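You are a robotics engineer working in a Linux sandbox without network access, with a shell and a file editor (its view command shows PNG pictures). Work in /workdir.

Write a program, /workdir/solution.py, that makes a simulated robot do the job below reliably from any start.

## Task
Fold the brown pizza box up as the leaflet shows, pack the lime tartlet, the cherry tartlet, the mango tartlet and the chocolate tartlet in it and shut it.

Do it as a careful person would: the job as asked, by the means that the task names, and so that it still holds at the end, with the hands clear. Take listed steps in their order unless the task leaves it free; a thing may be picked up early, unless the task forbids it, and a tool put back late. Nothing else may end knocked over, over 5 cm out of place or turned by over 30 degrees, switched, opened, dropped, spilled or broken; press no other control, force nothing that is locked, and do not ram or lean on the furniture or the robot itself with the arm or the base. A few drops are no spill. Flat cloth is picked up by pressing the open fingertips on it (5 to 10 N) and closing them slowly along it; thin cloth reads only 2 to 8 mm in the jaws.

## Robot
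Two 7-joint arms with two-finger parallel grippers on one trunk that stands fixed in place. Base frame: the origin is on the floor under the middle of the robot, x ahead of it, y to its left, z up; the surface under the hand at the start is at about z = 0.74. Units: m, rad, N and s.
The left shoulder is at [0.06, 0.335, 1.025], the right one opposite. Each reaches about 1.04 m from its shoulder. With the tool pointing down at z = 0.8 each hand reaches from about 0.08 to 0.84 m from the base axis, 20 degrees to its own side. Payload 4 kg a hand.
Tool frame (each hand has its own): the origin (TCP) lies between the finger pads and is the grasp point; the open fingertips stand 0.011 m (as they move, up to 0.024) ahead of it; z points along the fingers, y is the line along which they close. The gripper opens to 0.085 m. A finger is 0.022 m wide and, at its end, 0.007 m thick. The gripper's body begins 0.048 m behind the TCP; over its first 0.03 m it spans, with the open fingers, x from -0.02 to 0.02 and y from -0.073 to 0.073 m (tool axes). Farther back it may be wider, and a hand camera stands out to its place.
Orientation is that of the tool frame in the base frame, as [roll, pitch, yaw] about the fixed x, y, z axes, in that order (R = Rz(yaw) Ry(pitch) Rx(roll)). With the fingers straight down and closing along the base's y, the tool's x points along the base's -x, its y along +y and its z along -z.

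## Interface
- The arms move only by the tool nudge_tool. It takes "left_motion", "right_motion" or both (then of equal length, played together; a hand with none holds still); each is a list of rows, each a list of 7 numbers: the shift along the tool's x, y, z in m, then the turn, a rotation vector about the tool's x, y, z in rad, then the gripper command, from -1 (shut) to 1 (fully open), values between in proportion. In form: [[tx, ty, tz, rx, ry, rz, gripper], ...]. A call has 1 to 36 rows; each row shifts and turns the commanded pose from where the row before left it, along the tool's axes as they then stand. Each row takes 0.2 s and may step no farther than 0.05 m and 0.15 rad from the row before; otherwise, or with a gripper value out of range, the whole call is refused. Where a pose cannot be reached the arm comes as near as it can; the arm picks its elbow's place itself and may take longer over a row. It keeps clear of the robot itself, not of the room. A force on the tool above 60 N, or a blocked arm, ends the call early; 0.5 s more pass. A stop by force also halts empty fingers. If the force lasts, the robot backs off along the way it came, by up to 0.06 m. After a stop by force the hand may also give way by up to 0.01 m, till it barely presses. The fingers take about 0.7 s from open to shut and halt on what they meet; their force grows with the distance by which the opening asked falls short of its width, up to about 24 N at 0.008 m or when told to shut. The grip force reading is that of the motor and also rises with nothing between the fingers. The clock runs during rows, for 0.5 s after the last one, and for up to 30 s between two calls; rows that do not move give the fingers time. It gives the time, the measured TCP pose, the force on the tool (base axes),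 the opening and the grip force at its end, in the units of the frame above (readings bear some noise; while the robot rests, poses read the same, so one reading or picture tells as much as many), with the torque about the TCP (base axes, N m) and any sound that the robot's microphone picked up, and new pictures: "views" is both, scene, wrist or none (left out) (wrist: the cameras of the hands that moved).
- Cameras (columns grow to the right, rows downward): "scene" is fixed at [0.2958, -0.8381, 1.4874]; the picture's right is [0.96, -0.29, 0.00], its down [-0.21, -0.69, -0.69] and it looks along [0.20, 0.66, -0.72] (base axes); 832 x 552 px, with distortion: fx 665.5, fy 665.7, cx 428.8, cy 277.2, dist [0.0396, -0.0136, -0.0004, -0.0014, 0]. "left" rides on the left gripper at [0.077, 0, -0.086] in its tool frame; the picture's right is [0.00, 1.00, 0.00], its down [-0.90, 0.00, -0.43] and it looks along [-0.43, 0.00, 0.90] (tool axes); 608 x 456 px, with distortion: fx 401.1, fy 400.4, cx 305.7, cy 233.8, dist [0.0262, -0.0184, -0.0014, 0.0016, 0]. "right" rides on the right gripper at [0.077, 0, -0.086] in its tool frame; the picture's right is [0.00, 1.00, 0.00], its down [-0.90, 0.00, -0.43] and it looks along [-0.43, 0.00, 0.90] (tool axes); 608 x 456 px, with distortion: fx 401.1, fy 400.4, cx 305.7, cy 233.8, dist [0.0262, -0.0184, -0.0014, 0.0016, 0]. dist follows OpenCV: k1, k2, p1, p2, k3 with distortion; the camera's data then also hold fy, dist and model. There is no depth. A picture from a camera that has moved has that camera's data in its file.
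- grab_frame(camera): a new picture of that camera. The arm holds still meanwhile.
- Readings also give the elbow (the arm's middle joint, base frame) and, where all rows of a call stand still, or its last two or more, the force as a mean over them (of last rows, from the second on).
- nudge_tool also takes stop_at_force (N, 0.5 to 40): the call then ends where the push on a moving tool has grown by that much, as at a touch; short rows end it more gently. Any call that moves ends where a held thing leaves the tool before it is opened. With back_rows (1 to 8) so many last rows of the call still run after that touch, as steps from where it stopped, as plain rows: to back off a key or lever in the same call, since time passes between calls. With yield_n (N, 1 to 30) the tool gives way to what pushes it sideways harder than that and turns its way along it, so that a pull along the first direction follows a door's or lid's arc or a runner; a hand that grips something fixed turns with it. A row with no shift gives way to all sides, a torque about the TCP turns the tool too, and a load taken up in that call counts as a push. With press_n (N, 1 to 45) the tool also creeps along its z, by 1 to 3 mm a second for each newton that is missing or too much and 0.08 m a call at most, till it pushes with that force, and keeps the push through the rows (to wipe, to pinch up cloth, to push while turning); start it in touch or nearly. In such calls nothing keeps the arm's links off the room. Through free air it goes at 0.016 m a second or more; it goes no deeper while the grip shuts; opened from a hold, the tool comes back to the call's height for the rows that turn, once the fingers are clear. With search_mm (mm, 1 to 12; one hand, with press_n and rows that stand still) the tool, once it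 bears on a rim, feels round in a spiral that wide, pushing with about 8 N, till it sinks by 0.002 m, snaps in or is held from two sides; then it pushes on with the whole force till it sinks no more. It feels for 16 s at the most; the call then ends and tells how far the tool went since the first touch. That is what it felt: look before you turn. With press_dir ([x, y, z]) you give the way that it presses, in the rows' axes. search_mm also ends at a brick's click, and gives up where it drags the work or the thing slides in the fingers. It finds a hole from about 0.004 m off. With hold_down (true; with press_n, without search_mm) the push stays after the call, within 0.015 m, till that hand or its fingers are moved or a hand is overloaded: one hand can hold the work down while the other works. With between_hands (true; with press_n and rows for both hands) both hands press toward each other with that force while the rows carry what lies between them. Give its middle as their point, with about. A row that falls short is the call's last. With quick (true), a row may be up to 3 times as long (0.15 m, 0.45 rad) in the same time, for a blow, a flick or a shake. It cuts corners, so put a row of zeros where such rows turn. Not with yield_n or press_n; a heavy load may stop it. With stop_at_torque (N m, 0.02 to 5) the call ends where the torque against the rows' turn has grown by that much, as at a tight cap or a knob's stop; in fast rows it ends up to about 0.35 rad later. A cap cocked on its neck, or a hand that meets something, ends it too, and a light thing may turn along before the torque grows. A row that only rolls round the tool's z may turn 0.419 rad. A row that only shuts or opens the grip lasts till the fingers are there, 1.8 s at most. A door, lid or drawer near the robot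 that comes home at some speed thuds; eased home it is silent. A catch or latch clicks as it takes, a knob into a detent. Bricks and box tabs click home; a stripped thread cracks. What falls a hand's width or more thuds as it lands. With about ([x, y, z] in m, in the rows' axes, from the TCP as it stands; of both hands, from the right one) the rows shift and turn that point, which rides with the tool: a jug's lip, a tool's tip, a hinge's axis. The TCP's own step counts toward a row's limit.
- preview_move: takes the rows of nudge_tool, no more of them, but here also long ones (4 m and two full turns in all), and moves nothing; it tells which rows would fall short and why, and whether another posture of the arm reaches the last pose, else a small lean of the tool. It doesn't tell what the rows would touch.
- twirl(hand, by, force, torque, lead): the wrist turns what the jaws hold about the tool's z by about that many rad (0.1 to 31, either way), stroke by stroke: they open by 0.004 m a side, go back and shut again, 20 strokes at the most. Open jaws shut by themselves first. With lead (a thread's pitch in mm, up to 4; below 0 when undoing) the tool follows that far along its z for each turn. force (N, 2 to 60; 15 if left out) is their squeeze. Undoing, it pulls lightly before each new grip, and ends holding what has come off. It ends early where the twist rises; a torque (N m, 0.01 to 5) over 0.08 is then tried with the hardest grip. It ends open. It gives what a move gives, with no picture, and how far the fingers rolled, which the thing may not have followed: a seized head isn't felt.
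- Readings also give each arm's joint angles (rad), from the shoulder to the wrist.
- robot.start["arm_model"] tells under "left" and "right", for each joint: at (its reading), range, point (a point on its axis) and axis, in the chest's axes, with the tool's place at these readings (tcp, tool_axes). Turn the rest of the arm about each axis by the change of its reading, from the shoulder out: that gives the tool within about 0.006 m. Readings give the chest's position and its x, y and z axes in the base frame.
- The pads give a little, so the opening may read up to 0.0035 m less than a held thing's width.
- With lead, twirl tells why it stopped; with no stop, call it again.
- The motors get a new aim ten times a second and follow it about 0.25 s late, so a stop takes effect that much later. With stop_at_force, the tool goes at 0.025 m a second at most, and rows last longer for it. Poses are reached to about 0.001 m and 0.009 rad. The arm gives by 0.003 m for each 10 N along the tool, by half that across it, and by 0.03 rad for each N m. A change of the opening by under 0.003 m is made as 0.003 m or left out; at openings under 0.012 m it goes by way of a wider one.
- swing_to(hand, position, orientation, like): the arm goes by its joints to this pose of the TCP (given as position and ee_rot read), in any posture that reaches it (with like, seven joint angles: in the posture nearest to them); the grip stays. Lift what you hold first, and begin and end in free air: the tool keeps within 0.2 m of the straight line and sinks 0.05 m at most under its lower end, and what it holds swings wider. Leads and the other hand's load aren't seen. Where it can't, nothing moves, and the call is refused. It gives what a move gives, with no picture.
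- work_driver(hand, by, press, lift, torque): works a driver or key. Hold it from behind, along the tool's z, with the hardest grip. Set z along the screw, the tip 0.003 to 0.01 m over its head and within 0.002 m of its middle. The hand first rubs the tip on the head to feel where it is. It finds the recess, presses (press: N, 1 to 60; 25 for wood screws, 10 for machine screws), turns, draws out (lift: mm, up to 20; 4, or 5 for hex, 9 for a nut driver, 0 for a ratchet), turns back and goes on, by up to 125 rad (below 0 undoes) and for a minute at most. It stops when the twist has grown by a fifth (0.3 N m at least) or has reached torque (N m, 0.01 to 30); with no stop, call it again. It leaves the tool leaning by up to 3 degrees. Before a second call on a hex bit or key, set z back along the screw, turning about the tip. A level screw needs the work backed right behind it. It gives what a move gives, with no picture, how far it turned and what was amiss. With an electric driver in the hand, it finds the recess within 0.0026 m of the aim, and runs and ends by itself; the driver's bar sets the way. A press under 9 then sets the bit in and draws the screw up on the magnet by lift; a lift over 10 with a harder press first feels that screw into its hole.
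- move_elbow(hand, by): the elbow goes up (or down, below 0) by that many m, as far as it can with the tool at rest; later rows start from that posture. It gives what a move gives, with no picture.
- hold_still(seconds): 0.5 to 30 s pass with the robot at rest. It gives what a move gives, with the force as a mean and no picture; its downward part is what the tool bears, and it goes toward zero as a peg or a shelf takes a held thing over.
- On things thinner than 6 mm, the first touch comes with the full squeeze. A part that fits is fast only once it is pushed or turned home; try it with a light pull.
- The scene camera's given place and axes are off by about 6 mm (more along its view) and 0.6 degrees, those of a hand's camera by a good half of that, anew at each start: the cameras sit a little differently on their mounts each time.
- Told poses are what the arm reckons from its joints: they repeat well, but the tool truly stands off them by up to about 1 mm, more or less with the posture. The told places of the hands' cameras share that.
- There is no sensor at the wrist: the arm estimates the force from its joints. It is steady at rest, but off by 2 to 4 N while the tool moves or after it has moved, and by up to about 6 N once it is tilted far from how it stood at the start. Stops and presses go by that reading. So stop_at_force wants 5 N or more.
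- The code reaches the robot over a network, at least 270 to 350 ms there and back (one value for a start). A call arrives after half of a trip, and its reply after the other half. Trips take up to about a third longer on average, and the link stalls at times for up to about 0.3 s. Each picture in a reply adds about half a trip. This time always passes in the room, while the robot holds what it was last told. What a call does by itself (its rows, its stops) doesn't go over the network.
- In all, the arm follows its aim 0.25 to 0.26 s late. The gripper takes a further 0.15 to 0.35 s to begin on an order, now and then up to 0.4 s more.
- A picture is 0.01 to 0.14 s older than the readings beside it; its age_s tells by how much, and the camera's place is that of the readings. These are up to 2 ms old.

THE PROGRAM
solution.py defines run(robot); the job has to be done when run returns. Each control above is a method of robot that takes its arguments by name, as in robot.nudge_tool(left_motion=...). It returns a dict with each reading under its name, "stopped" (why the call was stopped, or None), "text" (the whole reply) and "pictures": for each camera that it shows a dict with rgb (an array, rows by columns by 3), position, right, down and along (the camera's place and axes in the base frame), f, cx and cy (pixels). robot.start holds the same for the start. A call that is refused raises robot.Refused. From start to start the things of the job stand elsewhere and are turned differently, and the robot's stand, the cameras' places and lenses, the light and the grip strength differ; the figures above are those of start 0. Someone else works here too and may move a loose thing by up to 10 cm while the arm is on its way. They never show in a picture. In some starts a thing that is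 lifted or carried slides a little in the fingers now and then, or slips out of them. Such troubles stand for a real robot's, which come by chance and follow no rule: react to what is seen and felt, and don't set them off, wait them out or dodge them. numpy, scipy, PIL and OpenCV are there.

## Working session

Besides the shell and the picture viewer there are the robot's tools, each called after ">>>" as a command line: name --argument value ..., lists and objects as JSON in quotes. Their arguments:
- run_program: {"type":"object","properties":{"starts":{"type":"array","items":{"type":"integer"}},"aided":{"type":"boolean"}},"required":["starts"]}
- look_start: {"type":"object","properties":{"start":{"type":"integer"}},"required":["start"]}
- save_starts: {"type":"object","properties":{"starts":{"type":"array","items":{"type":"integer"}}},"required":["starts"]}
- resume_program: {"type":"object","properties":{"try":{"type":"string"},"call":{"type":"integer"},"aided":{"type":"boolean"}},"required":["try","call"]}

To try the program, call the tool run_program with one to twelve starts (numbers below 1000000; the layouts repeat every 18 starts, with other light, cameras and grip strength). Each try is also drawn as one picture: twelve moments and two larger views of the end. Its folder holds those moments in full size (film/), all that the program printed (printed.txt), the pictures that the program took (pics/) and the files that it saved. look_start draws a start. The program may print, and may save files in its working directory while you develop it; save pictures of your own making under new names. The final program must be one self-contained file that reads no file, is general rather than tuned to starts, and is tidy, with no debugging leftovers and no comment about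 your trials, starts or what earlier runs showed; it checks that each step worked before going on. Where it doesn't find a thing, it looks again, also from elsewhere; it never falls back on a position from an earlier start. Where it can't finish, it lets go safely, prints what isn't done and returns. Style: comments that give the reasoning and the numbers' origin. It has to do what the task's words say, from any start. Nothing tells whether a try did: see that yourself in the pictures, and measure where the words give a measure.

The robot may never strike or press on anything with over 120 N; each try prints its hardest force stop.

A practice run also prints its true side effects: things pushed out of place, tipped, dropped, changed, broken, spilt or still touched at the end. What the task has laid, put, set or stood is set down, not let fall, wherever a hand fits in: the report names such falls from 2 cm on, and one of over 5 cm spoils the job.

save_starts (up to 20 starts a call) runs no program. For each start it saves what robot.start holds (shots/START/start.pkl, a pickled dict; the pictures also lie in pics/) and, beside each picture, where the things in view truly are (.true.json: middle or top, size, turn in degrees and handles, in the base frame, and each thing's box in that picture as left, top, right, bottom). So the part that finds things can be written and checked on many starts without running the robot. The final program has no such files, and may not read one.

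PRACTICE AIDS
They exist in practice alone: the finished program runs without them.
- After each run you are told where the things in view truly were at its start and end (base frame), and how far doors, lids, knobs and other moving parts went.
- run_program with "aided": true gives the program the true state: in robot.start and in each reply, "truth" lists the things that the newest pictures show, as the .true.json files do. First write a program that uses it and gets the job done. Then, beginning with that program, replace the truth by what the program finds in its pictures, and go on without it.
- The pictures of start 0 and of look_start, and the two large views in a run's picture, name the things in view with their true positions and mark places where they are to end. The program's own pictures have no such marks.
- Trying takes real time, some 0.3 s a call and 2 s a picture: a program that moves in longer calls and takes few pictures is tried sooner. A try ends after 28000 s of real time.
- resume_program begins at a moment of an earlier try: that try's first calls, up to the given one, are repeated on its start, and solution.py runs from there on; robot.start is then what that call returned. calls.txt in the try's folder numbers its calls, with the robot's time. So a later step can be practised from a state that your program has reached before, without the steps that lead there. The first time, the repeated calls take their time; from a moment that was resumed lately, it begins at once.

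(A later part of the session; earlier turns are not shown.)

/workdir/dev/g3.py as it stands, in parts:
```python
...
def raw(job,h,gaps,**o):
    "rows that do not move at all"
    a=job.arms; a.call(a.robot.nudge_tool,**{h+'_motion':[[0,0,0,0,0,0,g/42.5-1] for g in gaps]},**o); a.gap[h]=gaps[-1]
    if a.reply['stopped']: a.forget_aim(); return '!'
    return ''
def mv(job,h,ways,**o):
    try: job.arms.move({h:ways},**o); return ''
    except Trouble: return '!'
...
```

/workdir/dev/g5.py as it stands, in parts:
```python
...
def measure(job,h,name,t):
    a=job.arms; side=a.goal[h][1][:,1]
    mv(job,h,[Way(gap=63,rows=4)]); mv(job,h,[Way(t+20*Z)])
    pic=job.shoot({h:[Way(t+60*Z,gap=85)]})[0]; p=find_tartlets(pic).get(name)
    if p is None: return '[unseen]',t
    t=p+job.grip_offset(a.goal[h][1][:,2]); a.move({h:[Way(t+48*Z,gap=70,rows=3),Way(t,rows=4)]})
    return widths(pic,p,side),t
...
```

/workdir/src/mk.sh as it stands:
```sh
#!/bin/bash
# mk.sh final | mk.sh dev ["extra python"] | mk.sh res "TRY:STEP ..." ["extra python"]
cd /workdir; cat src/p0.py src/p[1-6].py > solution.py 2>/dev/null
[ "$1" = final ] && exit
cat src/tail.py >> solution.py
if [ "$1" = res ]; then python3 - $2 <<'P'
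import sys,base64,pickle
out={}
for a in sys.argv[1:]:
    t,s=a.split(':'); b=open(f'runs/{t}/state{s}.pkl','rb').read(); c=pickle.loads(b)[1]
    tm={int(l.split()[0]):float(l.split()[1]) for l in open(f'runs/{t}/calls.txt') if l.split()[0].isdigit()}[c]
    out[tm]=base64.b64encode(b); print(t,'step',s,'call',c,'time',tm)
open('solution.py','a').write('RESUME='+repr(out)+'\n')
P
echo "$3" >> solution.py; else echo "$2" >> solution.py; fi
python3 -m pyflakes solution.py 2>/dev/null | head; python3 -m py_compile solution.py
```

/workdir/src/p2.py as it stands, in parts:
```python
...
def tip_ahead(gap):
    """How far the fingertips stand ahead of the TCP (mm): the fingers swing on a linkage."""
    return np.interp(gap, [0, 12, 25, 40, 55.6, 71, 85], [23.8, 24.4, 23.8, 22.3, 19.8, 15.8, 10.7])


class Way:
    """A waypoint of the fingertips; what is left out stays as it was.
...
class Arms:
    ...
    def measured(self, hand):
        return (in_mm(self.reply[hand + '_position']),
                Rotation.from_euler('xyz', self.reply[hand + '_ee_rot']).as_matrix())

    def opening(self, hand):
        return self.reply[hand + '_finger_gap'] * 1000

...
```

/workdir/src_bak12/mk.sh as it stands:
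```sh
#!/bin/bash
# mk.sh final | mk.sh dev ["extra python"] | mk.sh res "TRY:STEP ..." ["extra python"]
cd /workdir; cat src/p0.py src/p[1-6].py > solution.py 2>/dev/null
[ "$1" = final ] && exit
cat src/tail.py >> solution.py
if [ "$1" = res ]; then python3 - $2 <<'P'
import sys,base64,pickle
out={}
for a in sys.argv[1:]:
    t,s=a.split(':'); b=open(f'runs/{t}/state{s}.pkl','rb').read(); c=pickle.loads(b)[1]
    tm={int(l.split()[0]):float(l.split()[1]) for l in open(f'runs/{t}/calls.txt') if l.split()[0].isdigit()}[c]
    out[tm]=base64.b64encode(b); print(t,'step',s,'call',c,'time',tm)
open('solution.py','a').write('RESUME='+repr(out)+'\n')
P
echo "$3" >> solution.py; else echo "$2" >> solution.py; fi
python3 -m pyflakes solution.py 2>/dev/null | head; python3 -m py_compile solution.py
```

>>> run_program --starts '[241,247,250,240]'

```text
start 241: the program ran to its end; ended at 752 s after 315 calls; force stops 0; side effects: tartlet broken; picture: runs/100_start241/film.png
truly, at the start (base frame, m): brown pizza box middle [0.612, -0.091, 0.741], turned -18.0 degrees; lime tartlet middle [0.529, 0.313, 0.755], turned -98.0 degrees; brown pizza box inside top [0.612, -0.089, 0.743], turned -18.0 degrees; cherry tartlet middle [0.615, -0.412, 0.755], turned 63.0 degrees; mango tartlet middle [0.789, 0.321, 0.755], turned -4.0 degrees; chocolate tartlet middle [0.737, -0.52, 0.755], turned -149.0 degrees; brown pizza box inner wall middle [0.559, -0.25, 0.741], turned to 0.0 degrees (shut 90.0, open 0.0); brown pizza box left front ear middle [0.467, -0.17, 0.741], turned to 0.0 degrees (shut 90.0, open 0.0); brown pizza box wall top middle [0.567, -0.227, 0.741], turned to 0.0 degrees (shut 90.0, open 0.0); brown pizza box front wall middle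 [0.575, -0.203, 0.741], turned to -0.0 degrees (shut 90.0, open 0.0); brown pizza box left back ear middle [0.541, 0.056, 0.741], turned to 0.0 degrees (shut 90.0, open 0.0); brown pizza box left lid wing middle [0.586, 0.164, 0.741], turned to 0.0 degrees (shut 90.0, open 0.0); brown pizza box left side middle [0.504, -0.056, 0.741], turned to 0.0 degrees (shut 90.0, open 0.0); brown pizza box right front ear middle [0.681, -0.241, 0.741], turned to 0.0 degrees (shut 90.0, open 0.0); brown pizza box back wall middle [0.649, 0.021, 0.741], turned to -0.0 degrees (shut 90.0, open 0.0); brown pizza box lid middle [0.684, 0.129, 0.741], turned to 0.0 degrees (shut 90.0, open 0.0)
truly, at the end (base frame, m): brown pizza box middle [0.612, -0.091, 0.741], turned -18.0 degrees; lime tartlet middle [0.527, 0.315, 0.755], turned -101.0 degrees; brown pizza box inside top [0.612, -0.089, 0.743], turned -18.0 degrees; cherry tartlet middle [0.617, -0.415, 0.755], turned 56.0 degrees; mango tartlet middle [0.79, 0.321, 0.755], turned -4.0 degrees; chocolate tartlet middle [0.686, -0.583, 0.755], turned -146.0 degrees; brown pizza box lid flap middle [0.718, 0.232, 0.741], turned to 0.0 degrees (shut 90.0, open 0.0); brown pizza box lid middle [0.684, 0.129, 0.741], turned to 0.0 degrees (shut 90.0, open 0.0); brown pizza box right lid wing middle [0.783, 0.099, 0.741], turned to 0.0 degrees (shut 90.0, open 0.0); brown pizza box left lid wing middle [0.586, 0.164, 0.741], turned to 0.0 degrees (shut 90.0, open 0.0); brown pizza box back wall middle [0.649, 0.021, 0.741], turned to -0.0 degrees (shut 90.0, open 0.0); brown pizza box right front ear middle [0.681, -0.241, 0.741], turned to 0.0 degrees (shut 90.0, open 0.0); brown pizza box right back ear middle [0.756, -0.015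, 0.741], turned to 0.0 degrees (shut 90.0, open 0.0); brown pizza box inner wall middle [0.559, -0.25, 0.741], turned to 0.0 degrees (shut 90.0, open 0.0); brown pizza box left back ear middle [0.541, 0.056, 0.741], turned to 0.0 degrees (shut 90.0, open 0.0); brown pizza box wall top middle [0.567, -0.227, 0.741], turned to 0.0 degrees (shut 90.0, open 0.0)
truly, parts that move: brown pizza box inner wall turns from 90 (shut) to 0 (open) degrees: 0 at the start, 0 to 0 on the way, 0 at the end; brown pizza box left front ear turns from 90 (shut) to 0 (open) degrees: 0 at the start, 0 to 0 on the way, 0 at the end; brown pizza box wall top turns from 90 (shut) to 0 (open) degrees: 0 at the start, 0 to 0 on the way, 0 at the end; brown pizza box front wall turns from 90 (shut) to 0 (open) degrees: -0 at the start, -0 to -0 on the way, -0 at the end; brown pizza box left back ear turns from 90 (shut) to 0 (open) degrees: 0 at the start, 0 to 0 on the way, 0 at the end; brown pizza box left lid wing turns from 90 (shut) to 0 (open) degrees: 0 at the start, 0 to 0 on the way, 0 at the end; brown pizza box left side turns from 90 (shut) to 0 (open) degrees: 0 at the start, 0 to 0 on the way, 0 at the end; brown pizza box right front ear turns from 90 (shut) to 0 (open) degrees: 0 at the start, 0 to 0 on the way, 0 at the end

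start 247: the program ran to its end; ended at 901 s after 380 calls; force stops 0; side effects: tartlet broken; picture: runs/100_start247/film.png
truly, at the start (base frame, m): brown pizza box middle [0.594, 0.038, 0.741], turned 21.0 degrees; lime tartlet middle [0.524, 0.456, 0.755], turned 36.0 degrees; brown pizza box inside top [0.593, 0.039, 0.743], turned 21.0 degrees; cherry tartlet middle [0.521, -0.352, 0.755], turned 170.0 degrees; mango tartlet middle [0.764, 0.333, 0.755], turned -83.0 degrees; chocolate tartlet middle [0.637, -0.342, 0.755], turned -146.0 degrees; brown pizza box lid middle [0.51, 0.253, 0.741], turned to 0.0 degrees (shut 90.0, open 0.0); brown pizza box lid flap middle [0.471, 0.354, 0.741], turned to 0.0 degrees (shut 90.0, open 0.0); brown pizza box left lid wing middle [0.412, 0.218, 0.741], turned to 0.0 degrees (shut 90.0, open 0.0); brown pizza box right lid wing middle [0.606, 0.293, 0.741], turned to 0.0 degrees (shut 90.0, open 0.0); brown pizza box back wall middle [0.551, 0.148, 0.741], turned to -0.0 degrees (shut 90.0, open 0.0); brown pizza box left back ear middle [0.446, 0.106, 0.741], turned to 0.0 degrees (shut 90.0, open 0.0); brown pizza box left front ear middle [0.532, -0.116, 0.741], turned to 0.0 degrees (shut 90.0, open 0.0); brown pizza box right back ear middle [0.656, 0.188, 0.741], turned to 0.0 degrees (shut 90.0, open 0.0); brown pizza box inner wall middle [0.654, -0.119, 0.741], turned to 0.0 degrees (shut 90.0, open 0.0); brown pizza box wall top middle [0.646, -0.096, 0.741], turned to 0.0 degrees (shut 90.0, open 0.0)
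truly, at the end (base frame, m): brown pizza box middle [0.594, 0.038, 0.741], turned 21.0 degrees; brown pizza box inside top [0.593, 0.039, 0.743], turned 21.0 degrees; cherry tartlet middle [0.524, -0.352, 0.755], turned 169.0 degrees; mango tartlet middle [0.763, 0.334, 0.755], turned -79.0 degrees; chocolate tartlet middle [0.637, -0.342, 0.755], turned -146.0 degrees; brown pizza box right lid wing middle [0.606, 0.293, 0.741], turned to 0.0 degrees (shut 90.0, open 0.0); brown pizza box right back ear middle [0.656, 0.188, 0.741], turned to 0.0 degrees (shut 90.0, open 0.0); brown pizza box inner wall middle [0.654, -0.119, 0.741], turned to 0.0 degrees (shut 90.0, open 0.0); brown pizza box wall top middle [0.646, -0.096, 0.741], turned to 0.0 degrees (shut 90.0, open 0.0); brown pizza box left front ear middle [0.532, -0.116, 0.741], turned to 0.0 degrees (shut 90.0, open 0.0); brown pizza box right side middle [0.699, 0.078, 0.741], turned to 0.0 degrees (shut 90.0, open 0.0); brown pizza box lid middle [0.51, 0.253, 0.741], turned to 0.0 degrees (shut 90.0, open 0.0); brown pizza box front wall middle [0.637, -0.073, 0.741], turned to -0.0 degrees (shut 90.0, open 0.0); brown pizza box back wall middle [0.551, 0.148, 0.741], turned to -0.0 degrees (shut 90.0, open 0.0); box leaflet middle [0.874, 0.047, 0.873], turned -83.0 degrees; brown pizza box right front ear middle [0.743, -0.034, 0.741], turned to 0.0 degrees (shut 90.0, open 0.0)
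truly, parts that move: brown pizza box lid turns from 90 (shut) to 0 (open) degrees: 0 at the start, 0 to 0 on the way, 0 at the end; brown pizza box lid flap turns from 90 (shut) to 0 (open) degrees: 0 at the start, 0 to 0 on the way, 0 at the end; brown pizza box left lid wing turns from 90 (shut) to 0 (open) degrees: 0 at the start, 0 to 0 on the way, 0 at the end; brown pizza box right lid wing turns from 90 (shut) to 0 (open) degrees: 0 at the start, 0 to 0 on the way, 0 at the end; brown pizza box back wall turns from 90 (shut) to 0 (open) degrees: -0 at the start, -0 to -0 on the way, -0 at the end; brown pizza box left back ear turns from 90 (shut) to 0 (open) degrees: 0 at the start, 0 to 0 on the way, 0 at the end; brown pizza box left front ear turns from 90 (shut) to 0 (open) degrees: 0 at the start, 0 to 0 on the way, 0 at the end; brown pizza box right back ear turns from 90 (shut) to 0 (open) degrees: 0 at the start, 0 to 0 on the way, 0 at the end

start 250: the program ran to its end; ended at 847 s after 360 calls; force stops 0; side effects: tartlet broken; picture: runs/100_start250/film.png
truly, at the start (base frame, m): brown pizza box middle [0.542, -0.037, 0.741], turned -16.0 degrees; lime tartlet middle [0.396, 0.157, 0.755], turned -148.0 degrees; brown pizza box inside top [0.543, -0.035, 0.743], turned -16.0 degrees; cherry tartlet middle [0.442, -0.383, 0.755], turned 96.0 degrees; mango tartlet middle [0.639, 0.377, 0.755], turned -12.0 degrees; chocolate tartlet middle [0.523, -0.318, 0.755], turned -8.0 degrees; brown pizza box inner wall middle [0.496, -0.198, 0.741], turned to 0.0 degrees (shut 90.0, open 0.0); brown pizza box wall top middle [0.503, -0.175, 0.741], turned to 0.0 degrees (shut 90.0, open 0.0); brown pizza box front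 wall middle [0.51, -0.151, 0.741], turned to -0.0 degrees (shut 90.0, open 0.0); brown pizza box right front ear middle [0.618, -0.184, 0.741], turned to 0.0 degrees (shut 90.0, open 0.0); brown pizza box left front ear middle [0.401, -0.122, 0.741], turned to 0.0 degrees (shut 90.0, open 0.0); brown pizza box right side middle [0.651, -0.068, 0.741], turned to 0.0 degrees (shut 90.0, open 0.0); brown pizza box left back ear middle [0.466, 0.107, 0.741], turned to 0.0 degrees (shut 90.0, open 0.0); brown pizza box left side middle [0.434, -0.006, 0.741], turned to 0.0 degrees (shut 90.0, open 0.0); brown pizza box left lid wing middle [0.507, 0.217, 0.741], turned to 0.0 degrees (shut 90.0, open 0.0); brown pizza box back wall middle [0.575, 0.077, 0.741], turned to -0.0 degrees (shut 90.0, open 0.0)
truly, at the end (base frame, m): brown pizza box middle [0.542, -0.037, 0.741], turned -16.0 degrees; brown pizza box inside top [0.543, -0.035, 0.743], turned -16.0 degrees; cherry tartlet middle [0.443, -0.382, 0.755], turned 100.0 degrees; mango tartlet middle [0.641, 0.376, 0.755], turned -11.0 degrees; chocolate tartlet middle [0.523, -0.318, 0.755], turned -8.0 degrees; brown pizza box lid flap middle [0.636, 0.29, 0.741], turned to 0.0 degrees (shut 90.0, open 0.0); brown pizza box inner wall middle [0.496, -0.198, 0.741], turned to 0.0 degrees (shut 90.0, open 0.0); brown pizza box wall top middle [0.503, -0.175, 0.741], turned to 0.0 degrees (shut 90.0, open 0.0); brown pizza box right front ear middle [0.618, -0.184, 0.741], turned to 0.0 degrees (shut 90.0, open 0.0); brown pizza box front wall middle [0.51, -0.151, 0.741], turned to -0.0 degrees (shut 90.0, open 0.0); brown pizza box lid middle [0.606, 0.185, 0.741], turned to 0.0 degrees (shut 90.0, open 0.0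); brown pizza box left lid wing middle [0.507, 0.217, 0.741], turned to 0.0 degrees (shut 90.0, open 0.0); brown pizza box right lid wing middle [0.707, 0.159, 0.741], turned to 0.0 degrees (shut 90.0, open 0.0); brown pizza box left front ear middle [0.401, -0.122, 0.741], turned to 0.0 degrees (shut 90.0, open 0.0); brown pizza box right side middle [0.651, -0.068, 0.741], turned to 0.0 degrees (shut 90.0, open 0.0); brown pizza box back wall middle [0.575, 0.077, 0.741], turned to -0.0 degrees (shut 90.0, open 0.0)
truly, parts that move: brown pizza box inner wall turns from 90 (shut) to 0 (open) degrees: 0 at the start, 0 to 0 on the way, 0 at the end; brown pizza box wall top turns from 90 (shut) to 0 (open) degrees: 0 at the start, 0 to 0 on the way, 0 at the end; brown pizza box front wall turns from 90 (shut) to 0 (open) degrees: -0 at the start, -0 to -0 on the way, -0 at the end; brown pizza box right front ear turns from 90 (shut) to 0 (open) degrees: 0 at the start, 0 to 0 on the way, 0 at the end; brown pizza box left front ear turns from 90 (shut) to 0 (open) degrees: 0 at the start, 0 to 0 on the way, 0 at the end; brown pizza box right side turns from 90 (shut) to 0 (open) degrees: 0 at the start, 0 to 0 on the way, 0 at the end; brown pizza box left back ear turns from 90 (shut) to 0 (open) degrees: 0 at the start, 0 to 0 on the way, 0 at the end; brown pizza box left side turns from 90 (shut) to 0 (open) degrees: 0 at the start, 0 to 0 on the way, 0 at the end

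start 240: the program ran to its end; ended at 915 s after 387 calls; force stops 0; side effects: none; picture: runs/100_start240/film.png
truly, at the start (base frame, m): brown pizza box middle [0.609, -0.133, 0.741], turned 5.0 degrees; lime tartlet middle [0.512, 0.276, 0.755], turned 56.0 degrees; brown pizza box inside top [0.609, -0.131, 0.743], turned 5.0 degrees; cherry tartlet middle [0.546, -0.415, 0.755], turned -139.0 degrees; mango tartlet middle [0.709, 0.263, 0.755], turned 47.0 degrees; chocolate tartlet middle [0.675, -0.465, 0.755], turned -177.0 degrees; brown pizza box left lid wing middle [0.484, 0.091, 0.741], turned to 0.0 degrees (shut 90.0, open 0.0); brown pizza box left front ear middle [0.508, -0.263, 0.741], turned to 0.0 degrees (shut 90.0, open 0.0); brown pizza box lid middle [0.588, 0.097, 0.741], turned to 0.0 degrees (shut 90.0, open 0.0); brown pizza box lid flap middle [0.578, 0.205, 0.741], turned to 0.0 degrees (shut 90.0, open 0.0); brown pizza box left side middle [0.497, -0.143, 0.741], turned to 0.0 degrees (shut 90.0, open 0.0); brown pizza box back wall middle [0.598, -0.015, 0.741], turned to -0.0 degrees (shut 90.0, open 0.0); brown pizza box left back ear middle [0.486, -0.026, 0.741], turned to 0.0 degrees (shut 90.0, open 0.0); brown pizza box front wall middle [0.62, -0.251, 0.741], turned to -0.0 degrees (shut 90.0, open 0.0); brown pizza box wall top middle [0.623, -0.275, 0.741], turned to 0.0 degrees (shut 90.0, open 0.0); brown pizza box right lid wing middle [0.691, 0.11, 0.741], turned to 0.0 degrees (shut 90.0, open 0.0)
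truly, at the end (base frame, m): brown pizza box middle [0.609, -0.133, 0.741], turned 5.0 degrees; lime tartlet middle [0.513, 0.277, 0.755], turned 57.0 degrees; mango tartlet middle [0.71, 0.265, 0.755], turned 53.0 degrees; chocolate tartlet middle [0.675, -0.465, 0.755], turned -177.0 degrees; brown pizza box lid flap middle [0.578, 0.205, 0.741], turned to 0.0 degrees (shut 90.0, open 0.0); brown pizza box right lid wing middle [0.691, 0.11, 0.741], turned to 0.0 degrees (shut 90.0, open 0.0); brown pizza box inner wall middle [0.625, -0.3, 0.741], turned to 0.0 degrees (shut 90.0, open 0.0); brown pizza box lid middle [0.588, 0.097, 0.741], turned to 0.0 degrees (shut 90.0, open 0.0); brown pizza box right back ear middle [0.711, -0.005, 0.741], turned to 0.0 degrees (shut 90.0, open 0.0); brown pizza box left lid wing middle [0.484, 0.091, 0.741], turned to 0.0 degrees (shut 90.0, open 0.0); brown pizza box back wall middle [0.598, -0.015, 0.741], turned to -0.0 degrees (shut 90.0, open 0.0); brown pizza box right side middle [0.722, -0.122, 0.741], turned to 0.0 degrees (shut 90.0, open 0.0); box leaflet middle [0.937, -0.21, 0.873], turned -107.0 degrees; brown pizza box left side middle [0.497, -0.143, 0.741], turned to 0.0 degrees (shut 90.0, open 0.0); brown pizza box left back ear middle [0.486, -0.026, 0.741], turned to 0.0 degrees (shut 90.0, open 0.0)
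truly, parts that move: brown pizza box left lid wing turns from 90 (shut) to 0 (open) degrees: 0 at the start, 0 to 0 on the way, 0 at the end; brown pizza box left front ear turns from 90 (shut) to 0 (open) degrees: 0 at the start, 0 to 0 on the way, 0 at the end; brown pizza box lid turns from 90 (shut) to 0 (open) degrees: 0 at the start, 0 to 0 on the way, 0 at the end; brown pizza box lid flap turns from 90 (shut) to 0 (open) degrees: 0 at the start, 0 to 0 on the way, 0 at the end; brown pizza box left side turns from 90 (shut) to 0 (open) degrees: 0 at the start, 0 to 0 on the way, 0 at the end; brown pizza box back wall turns from 90 (shut) to 0 (open) degrees: -0 at the start, -0 to -0 on the way, -0 at the end; brown pizza box left back ear turns from 90 (shut) to 0 (open) degrees: 0 at the start, 0 to 0 on the way, 0 at the end; brown pizza box front wall turns from 90 (shut) to 0 (open) degrees: -0 at the start, -0 to -0 on the way, -0 at the end
```

```bash
cd /workdir; for d in runs/100_*; do echo $d; grep -E "RES|^   [a-z]|free" $d/log.txt; done
```

```text
runs/100_start240
[5] free left 70.9/0.2 48.8/0.2
[7] free right 70.0/0.1 47.9/0.0
[186] RES lime l lean0 [54.8x55.7][54.8x55.8]
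   k55 2/14 4 3 4 5 X 3 4 3 4 4 X 6 5 3
   k62 0/14 4 3 4 4 3 4 4 4 4 4 4 4 3 4
   k72 0/14 3 5 3 3 4 5 5 5 5 3 5 3 4 3
   k85 1/14 4 4 4 4 5 4 X 4 4 4 4 5 4 5
[283] RES cher r lean0 [54.5x55.4][54.6x55.5]
   k55 0/7 10 9 9 8 9 10 10
   k62 0/7 10 10 10 10 10 10 10
   k72 0/7 10 9 9 9 9 9 9
   k85 0/7 9 10 10 9 9 9 9
[380] RES mang l lean0 [55.0x56.0][54.9x56.0]
   k55 0/7 10 9 9 10 11 9 10
   k62 0/7 10 9 10 10 10 10 9
   k72 0/7 9 10 10 9 10 9 9
   k85 0/7 10 10 10 10 10 10 10
[385] RES choc r lean0 
runs/100_start241
[5] free left 70.0/0.0 48.1/0.1
[7] free right 70.0/0.2 48.4/0.1
[186] RES lime l lean0 [54.8x55.9][54.8x55.9]
   k55 0/14 6 4 4 6 5 4 4 5 5 4 4 5 4 5
   k62 2/14 6 6 5 4 X 5 6 4 6 4 5 5 5 X
   k72 2/14 5 4 6 3 5 5 X 4 4 6 X 4 4 5
   k85 0/14 4 5 4 4 4 5 4 4 5 4 5 4 4 4
[283] RES cher r lean0 [54.0x55.2][53.4x55.2]
   k55 0/7 9 8 8 8 8 9 9
   k62 0/7 11 9 9 9 9 8 8
   k72 0/7 9 11 9 9 9 8 9
   k85 0/7 10 9 9 9 8 10 8
[311] RES mang l lean10 [54.5x56.3][48.0x56.1] 62:!46.4/0.2>46.4/0.1
   k55 0/1 8
   k62 1/2 5 X
   k72 0/1 9
   k85 0/1 8
[315] RES chocolate a move ended early (out of reach)
runs/100_start247
[5] free left 70.4/0.1 48.4/0.2
[7] free right 70.4/0.1 48.4/0.2
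[188] RES lime l lean0 [54.8x55.6][54.7x55.5]
   k55 1/14 X 5 4 5 5 4 5 4 6 5 4 5 5 5
   k62 1/14 6 4 4 6 5 6 4 X 4 4 4 4 5 5
   k72 1/14 5 6 X 5 4 5 4 6 5 4 5 5 4 4
   k85 0/14 4 4 4 3 4 4 4 4 4 4 4 4 4 4
[285] RES cher r lean0 [54.3x55.2][54.4x55.3]
   k55 0/7 9 11 10 8 9 11 10
   k62 0/7 11 11 9 9 9 11 9
   k72 0/7 11 9 9 9 10 10 9
   k85 0/7 8 11 9 9 10 8 10
[373] RES mang l lean5 [54.6x55.8][49.6x55.5] 85:!48.4/0.0>46.4/1.6
   k55 0/6 8 9 8 9 8 8
   k62 0/6 9 8 8 8 8 9
   k72 0/6 8 9 9 8 7 8
   k85 1/7 9 8 8 8 9 8 X
[378] RES choc r lean0 
runs/100_start250
[5] free left 70.8/0.0 48.8/0.0
[7] free right 70.8/0.0 47.6/0.2
[186] RES lime l lean0 [54.8x55.9][54.7x55.7]
   k55 4/14 4 6 6 6 6 5 X X 6 5 6 X X 5
   k62 2/14 X 6 4 4 4 5 X 4 4 4 6 4 5 5
   k72 4/14 X 5 4 6 6 6 X 5 X X 4 5 4 5
   k85 0/14 4 4 4 4 5 4 4 4 4 4 4 5 4 4
[256] RES cher r lean0 [54.5x55.3][48.7x55.1] 62:!43.6/23.0>46.4/0.4
   k55 0/5 8 10 9 9 10
   k62 1/5 9 9 9 8 X
   k72 0/4 10 9 9 9
   k85 0/5 8 9 9 9 8
[353] RES mang l lean0 [54.9x55.7][55.0x55.9]
   k55 0/7 10 10 8 10 10 10 9
   k62 0/7 10 10 10 10 9 9 10
   k72 0/7 9 10 9 9 10 9 10
   k85 0/7 10 10 9 10 10 10 9
[358] RES choc r lean0 
```

```bash
cd /workdir
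cat > dev/g7.py <<'E'
def limetest(strats,n,asked,names=('lime',)):
    "strats: key -> (start gap, offset)"
    def fn(job,h,name,t):
        if name not in names: return ''
        a=job.arms; w,t=measure(job,h,name,t); side=a.measured(h)[1][:,1]; res={k:[] for k in strats}; at=0.
        for _ in range(n):
            order=list(res); random.shuffle(order)
            for key in order:
                g0,off=strats[key][:2]; at-=np.sign(at+1e-6)*(off+random.uniform(0,.6)); g=asked[name]; along=a.goal[h][1][:,2]
                mv(job,h,[Way(gap=max(g0,63),rows=3),Way(t+at*side-(tip_ahead(g)-tip_ahead(g0))*along,gap=g0,rows=2),Way(rows=1)])
                o=raw(job,h,[g]*4); g,F=a.opening(h),a.reply[h+'_grip_force']
                bad=bool(o) or g>53.5 or F>13 or F<1
                res[key].append('X' if bad else '%.0f'%F)
        return w+''.join(f"\n   k{k} {v.count('X')}/{len(v)} "+''.join(v) for k,v in res.items())
    return fn
E
src/mk.sh dev "$(cat dev/g2.py dev/g3.py dev/g4.py dev/g5.py dev/g7.py; echo "EXP=experiment(limetest({f'{g}_{o}':(g,o) for g,o in ((62,0),(66,4),(72,8),(78,0),(82,0),(85,0),(85,6))},32,{'lime':49.7}))")"
```

```text
(no output)
```

>>> run_program --starts '[241,247,250,240]'

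```text
start 241: the program ran to its end; ended at 1065 s after 479 calls; force stops 0; side effects: none; picture: runs/101_start241/film.png
truly, at the start (base frame, m): brown pizza box middle [0.612, -0.091, 0.741], turned -18.0 degrees; lime tartlet middle [0.529, 0.313, 0.755], turned -98.0 degrees; brown pizza box inside top [0.612, -0.089, 0.743], turned -18.0 degrees; cherry tartlet middle [0.615, -0.412, 0.755], turned 63.0 degrees; mango tartlet middle [0.789, 0.321, 0.755], turned -4.0 degrees; chocolate tartlet middle [0.737, -0.52, 0.755], turned -149.0 degrees; brown pizza box inner wall middle [0.559, -0.25, 0.741], turned to 0.0 degrees (shut 90.0, open 0.0); brown pizza box left front ear middle [0.467, -0.17, 0.741], turned to 0.0 degrees (shut 90.0, open 0.0); brown pizza box wall top middle [0.567, -0.227, 0.741], turned to 0.0 degrees (shut 90.0, open 0.0); brown pizza box front wall middle [0.575, -0.203, 0.741], turned to -0.0 degrees (shut 90.0, open 0.0); brown pizza box left back ear middle [0.541, 0.056, 0.741], turned to 0.0 degrees (shut 90.0, open 0.0); brown pizza box left lid wing middle [0.586, 0.164, 0.741], turned to 0.0 degrees (shut 90.0, open 0.0); brown pizza box left side middle [0.504, -0.056, 0.741], turned to 0.0 degrees (shut 90.0, open 0.0); brown pizza box right front ear middle [0.681, -0.241, 0.741], turned to 0.0 degrees (shut 90.0, open 0.0); brown pizza box back wall middle [0.649, 0.021, 0.741], turned to -0.0 degrees (shut 90.0, open 0.0); brown pizza box lid middle [0.684, 0.129, 0.741], turned to 0.0 degrees (shut 90.0, open 0.0)
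truly, at the end (base frame, m): brown pizza box middle [0.612, -0.091, 0.741], turned -18.0 degrees; lime tartlet middle [0.557, 0.314, 0.755], turned -98.0 degrees; brown pizza box inside top [0.612, -0.089, 0.743], turned -18.0 degrees; cherry tartlet middle [0.615, -0.412, 0.755], turned 63.0 degrees; mango tartlet middle [0.789, 0.321, 0.755], turned -4.0 degrees; chocolate tartlet middle [0.737, -0.52, 0.755], turned -149.0 degrees; brown pizza box lid flap middle [0.718, 0.232, 0.741], turned to 0.0 degrees (shut 90.0, open 0.0); brown pizza box lid middle [0.684, 0.129, 0.741], turned to 0.0 degrees (shut 90.0, open 0.0); brown pizza box right lid wing middle [0.783, 0.099, 0.741], turned to 0.0 degrees (shut 90.0, open 0.0); brown pizza box left lid wing middle [0.586, 0.164, 0.741], turned to 0.0 degrees (shut 90.0, open 0.0); brown pizza box right front ear middle [0.681, -0.241, 0.741], turned to 0.0 degrees (shut 90.0, open 0.0); brown pizza box inner wall middle [0.559, -0.25, 0.741], turned to 0.0 degrees (shut 90.0, open 0.0); brown pizza box back wall middle [0.649, 0.021, 0.741], turned to -0.0 degrees (shut 90.0, open 0.0); brown pizza box right back ear middle [0.756, -0.015, 0.741], turned to 0.0 degrees (shut 90.0, open 0.0); brown pizza box wall top middle [0.567, -0.227, 0.741], turned to 0.0 degrees (shut 90.0, open 0.0); brown pizza box front wall middle [0.575, -0.203, 0.741], turned to -0.0 degrees (shut 90.0, open 0.0)
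truly, parts that move: brown pizza box inner wall turns from 90 (shut) to 0 (open) degrees: 0 at the start, 0 to 0 on the way, 0 at the end; brown pizza box left front ear turns from 90 (shut) to 0 (open) degrees: 0 at the start, 0 to 0 on the way, 0 at the end; brown pizza box wall top turns from 90 (shut) to 0 (open) degrees: 0 at the start, 0 to 0 on the way, 0 at the end; brown pizza box front wall turns from 90 (shut) to 0 (open) degrees: -0 at the start, -0 to -0 on the way, -0 at the end; brown pizza box left back ear turns from 90 (shut) to 0 (open) degrees: 0 at the start, 0 to 0 on the way, 0 at the end; brown pizza box left lid wing turns from 90 (shut) to 0 (open) degrees: 0 at the start, 0 to 0 on the way, 0 at the end; brown pizza box left side turns from 90 (shut) to 0 (open) degrees: 0 at the start, 0 to 0 on the way, 0 at the end; brown pizza box right front ear turns from 90 (shut) to 0 (open) degrees: 0 at the start, 0 to 0 on the way, 0 at the end

start 247: the program ran to its end; ended at 1080 s after 481 calls; force stops 0; side effects: none; picture: runs/101_start247/film.png
truly, at the start (base frame, m): brown pizza box middle [0.594, 0.038, 0.741], turned 21.0 degrees; lime tartlet middle [0.524, 0.456, 0.755], turned 36.0 degrees; brown pizza box inside top [0.593, 0.039, 0.743], turned 21.0 degrees; cherry tartlet middle [0.521, -0.352, 0.755], turned 170.0 degrees; mango tartlet middle [0.764, 0.333, 0.755], turned -83.0 degrees; chocolate tartlet middle [0.637, -0.342, 0.755], turned -146.0 degrees; brown pizza box lid middle [0.51, 0.253, 0.741], turned to 0.0 degrees (shut 90.0, open 0.0); brown pizza box lid flap middle [0.471, 0.354, 0.741], turned to 0.0 degrees (shut 90.0, open 0.0); brown pizza box left lid wing middle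 [0.412, 0.218, 0.741], turned to 0.0 degrees (shut 90.0, open 0.0); brown pizza box right lid wing middle [0.606, 0.293, 0.741], turned to 0.0 degrees (shut 90.0, open 0.0); brown pizza box back wall middle [0.551, 0.148, 0.741], turned to -0.0 degrees (shut 90.0, open 0.0); brown pizza box left back ear middle [0.446, 0.106, 0.741], turned to 0.0 degrees (shut 90.0, open 0.0); brown pizza box left front ear middle [0.532, -0.116, 0.741], turned to 0.0 degrees (shut 90.0, open 0.0); brown pizza box right back ear middle [0.656, 0.188, 0.741], turned to 0.0 degrees (shut 90.0, open 0.0); brown pizza box inner wall middle [0.654, -0.119, 0.741], turned to 0.0 degrees (shut 90.0, open 0.0); brown pizza box wall top middle [0.646, -0.096, 0.741], turned to 0.0 degrees (shut 90.0, open 0.0)
truly, at the end (base frame, m): brown pizza box middle [0.594, 0.038, 0.741], turned 21.0 degrees; brown pizza box inside top [0.593, 0.039, 0.743], turned 21.0 degrees; cherry tartlet middle [0.521, -0.352, 0.755], turned 170.0 degrees; mango tartlet middle [0.764, 0.333, 0.755], turned -83.0 degrees; chocolate tartlet middle [0.604, -0.391, 0.755], turned -148.0 degrees; brown pizza box right side middle [0.699, 0.078, 0.741], turned to 0.0 degrees (shut 90.0, open 0.0); brown pizza box lid middle [0.51, 0.253, 0.741], turned to 0.0 degrees (shut 90.0, open 0.0); brown pizza box inner wall middle [0.654, -0.119, 0.741], turned to 0.0 degrees (shut 90.0, open 0.0); brown pizza box back wall middle [0.551, 0.148, 0.741], turned to -0.0 degrees (shut 90.0, open 0.0); brown pizza box left front ear middle [0.532, -0.116, 0.741], turned to 0.0 degrees (shut 90.0, open 0.0); box leaflet middle [0.874, 0.047, 0.873], turned -83.0 degrees; brown pizza box wall top middle [0.646, -0.096, 0.741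], turned to 0.0 degrees (shut 90.0, open 0.0); brown pizza box front wall middle [0.637, -0.073, 0.741], turned to -0.0 degrees (shut 90.0, open 0.0); brown pizza box right front ear middle [0.743, -0.034, 0.741], turned to 0.0 degrees (shut 90.0, open 0.0); brown pizza box left back ear middle [0.446, 0.106, 0.741], turned to 0.0 degrees (shut 90.0, open 0.0); brown pizza box left side middle [0.488, -0.003, 0.741], turned to 0.0 degrees (shut 90.0, open 0.0)
truly, parts that move: brown pizza box lid turns from 90 (shut) to 0 (open) degrees: 0 at the start, 0 to 0 on the way, 0 at the end; brown pizza box lid flap turns from 90 (shut) to 0 (open) degrees: 0 at the start, 0 to 0 on the way, 0 at the end; brown pizza box left lid wing turns from 90 (shut) to 0 (open) degrees: 0 at the start, 0 to 0 on the way, 0 at the end; brown pizza box right lid wing turns from 90 (shut) to 0 (open) degrees: 0 at the start, 0 to 0 on the way, 0 at the end; brown pizza box back wall turns from 90 (shut) to 0 (open) degrees: -0 at the start, -0 to -0 on the way, -0 at the end; brown pizza box left back ear turns from 90 (shut) to 0 (open) degrees: 0 at the start, 0 to 0 on the way, 0 at the end; brown pizza box left front ear turns from 90 (shut) to 0 (open) degrees: 0 at the start, 0 to 0 on the way, 0 at the end; brown pizza box right back ear turns from 90 (shut) to 0 (open) degrees: 0 at the start, 0 to 0 on the way, 0 at the end

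start 250: the program ran to its end; ended at 1042 s after 479 calls; force stops 0; side effects: none; picture: runs/101_start250/film.png
truly, at the start (base frame, m): brown pizza box middle [0.542, -0.037, 0.741], turned -16.0 degrees; lime tartlet middle [0.396, 0.157, 0.755], turned -148.0 degrees; brown pizza box inside top [0.543, -0.035, 0.743], turned -16.0 degrees; cherry tartlet middle [0.442, -0.383, 0.755], turned 96.0 degrees; mango tartlet middle [0.639, 0.377, 0.755], turned -12.0 degrees; chocolate tartlet middle [0.523, -0.318, 0.755], turned -8.0 degrees; brown pizza box inner wall middle [0.496, -0.198, 0.741], turned to 0.0 degrees (shut 90.0, open 0.0); brown pizza box wall top middle [0.503, -0.175, 0.741], turned to 0.0 degrees (shut 90.0, open 0.0); brown pizza box front wall middle [0.51, -0.151, 0.741], turned to -0.0 degrees (shut 90.0, open 0.0); brown pizza box right front ear middle [0.618, -0.184, 0.741], turned to 0.0 degrees (shut 90.0, open 0.0); brown pizza box left front ear middle [0.401, -0.122, 0.741], turned to 0.0 degrees (shut 90.0, open 0.0); brown pizza box right side middle [0.651, -0.068, 0.741], turned to 0.0 degrees (shut 90.0, open 0.0); brown pizza box left back ear middle [0.466, 0.107, 0.741], turned to 0.0 degrees (shut 90.0, open 0.0); brown pizza box left side middle [0.434, -0.006, 0.741], turned to 0.0 degrees (shut 90.0, open 0.0); brown pizza box left lid wing middle [0.507, 0.217, 0.741], turned to 0.0 degrees (shut 90.0, open 0.0); brown pizza box back wall middle [0.575, 0.077, 0.741], turned to -0.0 degrees (shut 90.0, open 0.0)
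truly, at the end (base frame, m): brown pizza box middle [0.542, -0.037, 0.741], turned -16.0 degrees; brown pizza box inside top [0.543, -0.035, 0.743], turned -16.0 degrees; cherry tartlet middle [0.442, -0.383, 0.755], turned 96.0 degrees; mango tartlet middle [0.639, 0.377, 0.755], turned -12.0 degrees; chocolate tartlet middle [0.523, -0.318, 0.755], turned -8.0 degrees; brown pizza box lid flap middle [0.636, 0.29, 0.741], turned to 0.0 degrees (shut 90.0, open 0.0); brown pizza box inner wall middle [0.496, -0.198, 0.741], turned to 0.0 degrees (shut 90.0, open 0.0); brown pizza box wall top middle [0.503, -0.175, 0.741], turned to 0.0 degrees (shut 90.0, open 0.0); brown pizza box right front ear middle [0.618, -0.184, 0.741], turned to 0.0 degrees (shut 90.0, open 0.0); brown pizza box front wall middle [0.51, -0.151, 0.741], turned to -0.0 degrees (shut 90.0, open 0.0); brown pizza box lid middle [0.606, 0.185, 0.741], turned to 0.0 degrees (shut 90.0, open 0.0); brown pizza box left lid wing middle [0.507, 0.217, 0.741], turned to 0.0 degrees (shut 90.0, open 0.0); brown pizza box right lid wing middle [0.707, 0.159, 0.741], turned to 0.0 degrees (shut 90.0, open 0.0); brown pizza box left front ear middle [0.401, -0.122, 0.741], turned to 0.0 degrees (shut 90.0, open 0.0); brown pizza box right side middle [0.651, -0.068, 0.741], turned to 0.0 degrees (shut 90.0, open 0.0); brown pizza box back wall middle [0.575, 0.077, 0.741], turned to -0.0 degrees (shut 90.0, open 0.0)
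truly, parts that move: brown pizza box inner wall turns from 90 (shut) to 0 (open) degrees: 0 at the start, 0 to 0 on the way, 0 at the end; brown pizza box wall top turns from 90 (shut) to 0 (open) degrees: 0 at the start, 0 to 0 on the way, 0 at the end; brown pizza box front wall turns from 90 (shut) to 0 (open) degrees: -0 at the start, -0 to -0 on the way, -0 at the end; brown pizza box right front ear turns from 90 (shut) to 0 (open) degrees: 0 at the start, 0 to 0 on the way, 0 at the end; brown pizza box left front ear turns from 90 (shut) to 0 (open) degrees: 0 at the start, 0 to 0 on the way, 0 at the end; brown pizza box right side turns from 90 (shut) to 0 (open) degrees: 0 at the start, 0 to 0 on the way, 0 at the end; brown pizza box left back ear turns from 90 (shut) to 0 (open) degrees: 0 at the start, 0 to 0 on the way, 0 at the end; brown pizza box left side turns from 90 (shut) to 0 (open) degrees: 0 at the start, 0 to 0 on the way, 0 at the end

start 240: the program ran to its end; ended at 1073 s after 479 calls; force stops 0; side effects: none; picture: runs/101_start240/film.png
truly, at the start (base frame, m): brown pizza box middle [0.609, -0.133, 0.741], turned 5.0 degrees; lime tartlet middle [0.512, 0.276, 0.755], turned 56.0 degrees; brown pizza box inside top [0.609, -0.131, 0.743], turned 5.0 degrees; cherry tartlet middle [0.546, -0.415, 0.755], turned -139.0 degrees; mango tartlet middle [0.709, 0.263, 0.755], turned 47.0 degrees; chocolate tartlet middle [0.675, -0.465, 0.755], turned -177.0 degrees; brown pizza box left lid wing middle [0.484, 0.091, 0.741], turned to 0.0 degrees (shut 90.0, open 0.0); brown pizza box left front ear middle [0.508, -0.263, 0.741], turned to 0.0 degrees (shut 90.0, open 0.0); brown pizza box lid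 middle [0.588, 0.097, 0.741], turned to 0.0 degrees (shut 90.0, open 0.0); brown pizza box lid flap middle [0.578, 0.205, 0.741], turned to 0.0 degrees (shut 90.0, open 0.0); brown pizza box left side middle [0.497, -0.143, 0.741], turned to 0.0 degrees (shut 90.0, open 0.0); brown pizza box back wall middle [0.598, -0.015, 0.741], turned to -0.0 degrees (shut 90.0, open 0.0); brown pizza box left back ear middle [0.486, -0.026, 0.741], turned to 0.0 degrees (shut 90.0, open 0.0); brown pizza box front wall middle [0.62, -0.251, 0.741], turned to -0.0 degrees (shut 90.0, open 0.0); brown pizza box wall top middle [0.623, -0.275, 0.741], turned to 0.0 degrees (shut 90.0, open 0.0); brown pizza box right lid wing middle [0.691, 0.11, 0.741], turned to 0.0 degrees (shut 90.0, open 0.0)
truly, at the end (base frame, m): brown pizza box middle [0.609, -0.133, 0.741], turned 5.0 degrees; lime tartlet middle [0.543, 0.28, 0.755], turned 56.0 degrees; mango tartlet middle [0.709, 0.263, 0.755], turned 47.0 degrees; chocolate tartlet middle [0.675, -0.465, 0.755], turned -177.0 degrees; brown pizza box lid flap middle [0.578, 0.205, 0.741], turned to 0.0 degrees (shut 90.0, open 0.0); brown pizza box right lid wing middle [0.691, 0.11, 0.741], turned to 0.0 degrees (shut 90.0, open 0.0); brown pizza box inner wall middle [0.625, -0.3, 0.741], turned to 0.0 degrees (shut 90.0, open 0.0); brown pizza box lid middle [0.588, 0.097, 0.741], turned to 0.0 degrees (shut 90.0, open 0.0); brown pizza box right back ear middle [0.711, -0.005, 0.741], turned to 0.0 degrees (shut 90.0, open 0.0); brown pizza box left lid wing middle [0.484, 0.091, 0.741], turned to 0.0 degrees (shut 90.0, open 0.0); brown pizza box back wall middle [0.598, -0.015, 0.741], turned to -0.0 degrees (shut 90.0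, open 0.0); brown pizza box right side middle [0.722, -0.122, 0.741], turned to 0.0 degrees (shut 90.0, open 0.0); box leaflet middle [0.937, -0.21, 0.873], turned -107.0 degrees; brown pizza box left back ear middle [0.486, -0.026, 0.741], turned to 0.0 degrees (shut 90.0, open 0.0); brown pizza box left side middle [0.497, -0.143, 0.741], turned to 0.0 degrees (shut 90.0, open 0.0)
truly, parts that move: brown pizza box left lid wing turns from 90 (shut) to 0 (open) degrees: 0 at the start, 0 to 0 on the way, 0 at the end; brown pizza box left front ear turns from 90 (shut) to 0 (open) degrees: 0 at the start, 0 to 0 on the way, 0 at the end; brown pizza box lid turns from 90 (shut) to 0 (open) degrees: 0 at the start, 0 to 0 on the way, 0 at the end; brown pizza box lid flap turns from 90 (shut) to 0 (open) degrees: 0 at the start, 0 to 0 on the way, 0 at the end; brown pizza box left side turns from 90 (shut) to 0 (open) degrees: 0 at the start, 0 to 0 on the way, 0 at the end; brown pizza box back wall turns from 90 (shut) to 0 (open) degrees: -0 at the start, -0 to -0 on the way, -0 at the end; brown pizza box left back ear turns from 90 (shut) to 0 (open) degrees: 0 at the start, 0 to 0 on the way, 0 at the end; brown pizza box front wall turns from 90 (shut) to 0 (open) degrees: -0 at the start, -0 to -0 on the way, -0 at the end
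```

```bash
cd /workdir; for d in runs/101_*; do echo $d; grep -E "RES lime|^   [a-z]" $d/log.txt; done
```

```text
runs/101_start240
[462] RES lime l lean0 [55.0x55.8]
   k62_0 21/32 XX4433XX3X333X3X33XXXXXXXXXXXXXX
   k66_4 20/32 XX4333XX3X3333X352XXXXXXXXXXXXXX
   k72_8 17/32 433342434X3X4432X3XXXXXXXXXXXXXX
   k78_0 18/32 333X343343XXX34333XXXXXXXXXXXXXX
   k82_0 16/32 43X334333333X33232XXXXXXXXXXXXXX
   k85_0 26/32 XX33XX4XX3XXXXX3X3XXXXXXXXXXXXXX
   k85_6 21/32 556X3XX24XX343XX33XXXXXXXXXXXXXX
runs/101_start241
[462] RES lime l lean0 [54.8x55.9]
   k62_0 22/32 445555345X5XXXXXXXXXXXXXXXXXXXXX
   k66_4 21/32 35365564X45X5XXXXXXXXXXXXXXXXXXX
   k72_8 23/32 456X466XX45X6XXXXXXXXXXXXXXXXXXX
   k78_0 23/32 5XXX45X434552XXXXXXXXXXXXXXXXXXX
   k82_0 21/32 5665X554645XX2XXXXXXXXXXXXXXXXXX
   k85_0 24/32 55X55XX65X56XXXXXXXXXXXXXXXXXXXX
   k85_6 26/32 X5X4X5XXXX555XXXXXXXXXXXXXXXXXXX
runs/101_start247
[462] RES lime l lean0 [54.5x55.4]
   k62_0 8/32 545XX45543X5X355545X5455X4X5X555
   k66_4 10/32 5545X5X4XX255554445X35X4554XX4XX
   k72_8 10/32 6545444535X4X555X54XXX4XX545X5X4
   k78_0 10/32 X354X34434X5X554XXX55X5X55453X45
   k82_0 6/32 546444X554XX5564545X5X55455534X4
   k85_0 8/32 5556555564X5X55X4454554X556XX5XX
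   k85_6 8/32 5X55555555X4X55564555X455X55XXX6
runs/101_start250
[462] RES lime l lean0 [54.5x55.6]
   k62_0 16/32 2656X44X4456XX556463XXXXXXXXXXXX
   k66_4 15/32 5456X3543365566X4X64XXXXXXXXXXXX
   k72_8 20/32 56X5435X6XXX53XX5X55XXXXXXXXXXXX
   k78_0 14/32 545555X435446446X35X2XXXXXXXXXXX
   k82_0 18/32 6454X4X3XX55566X45X4XXXXXXXXXXXX
   k85_0 23/32 XXX5X55X556X5XX5XX5XXXXXXXXXXXXX
   k85_6 23/32 5XX5XX6X6XX56XXX565XXXXXXXXXXXXX
```

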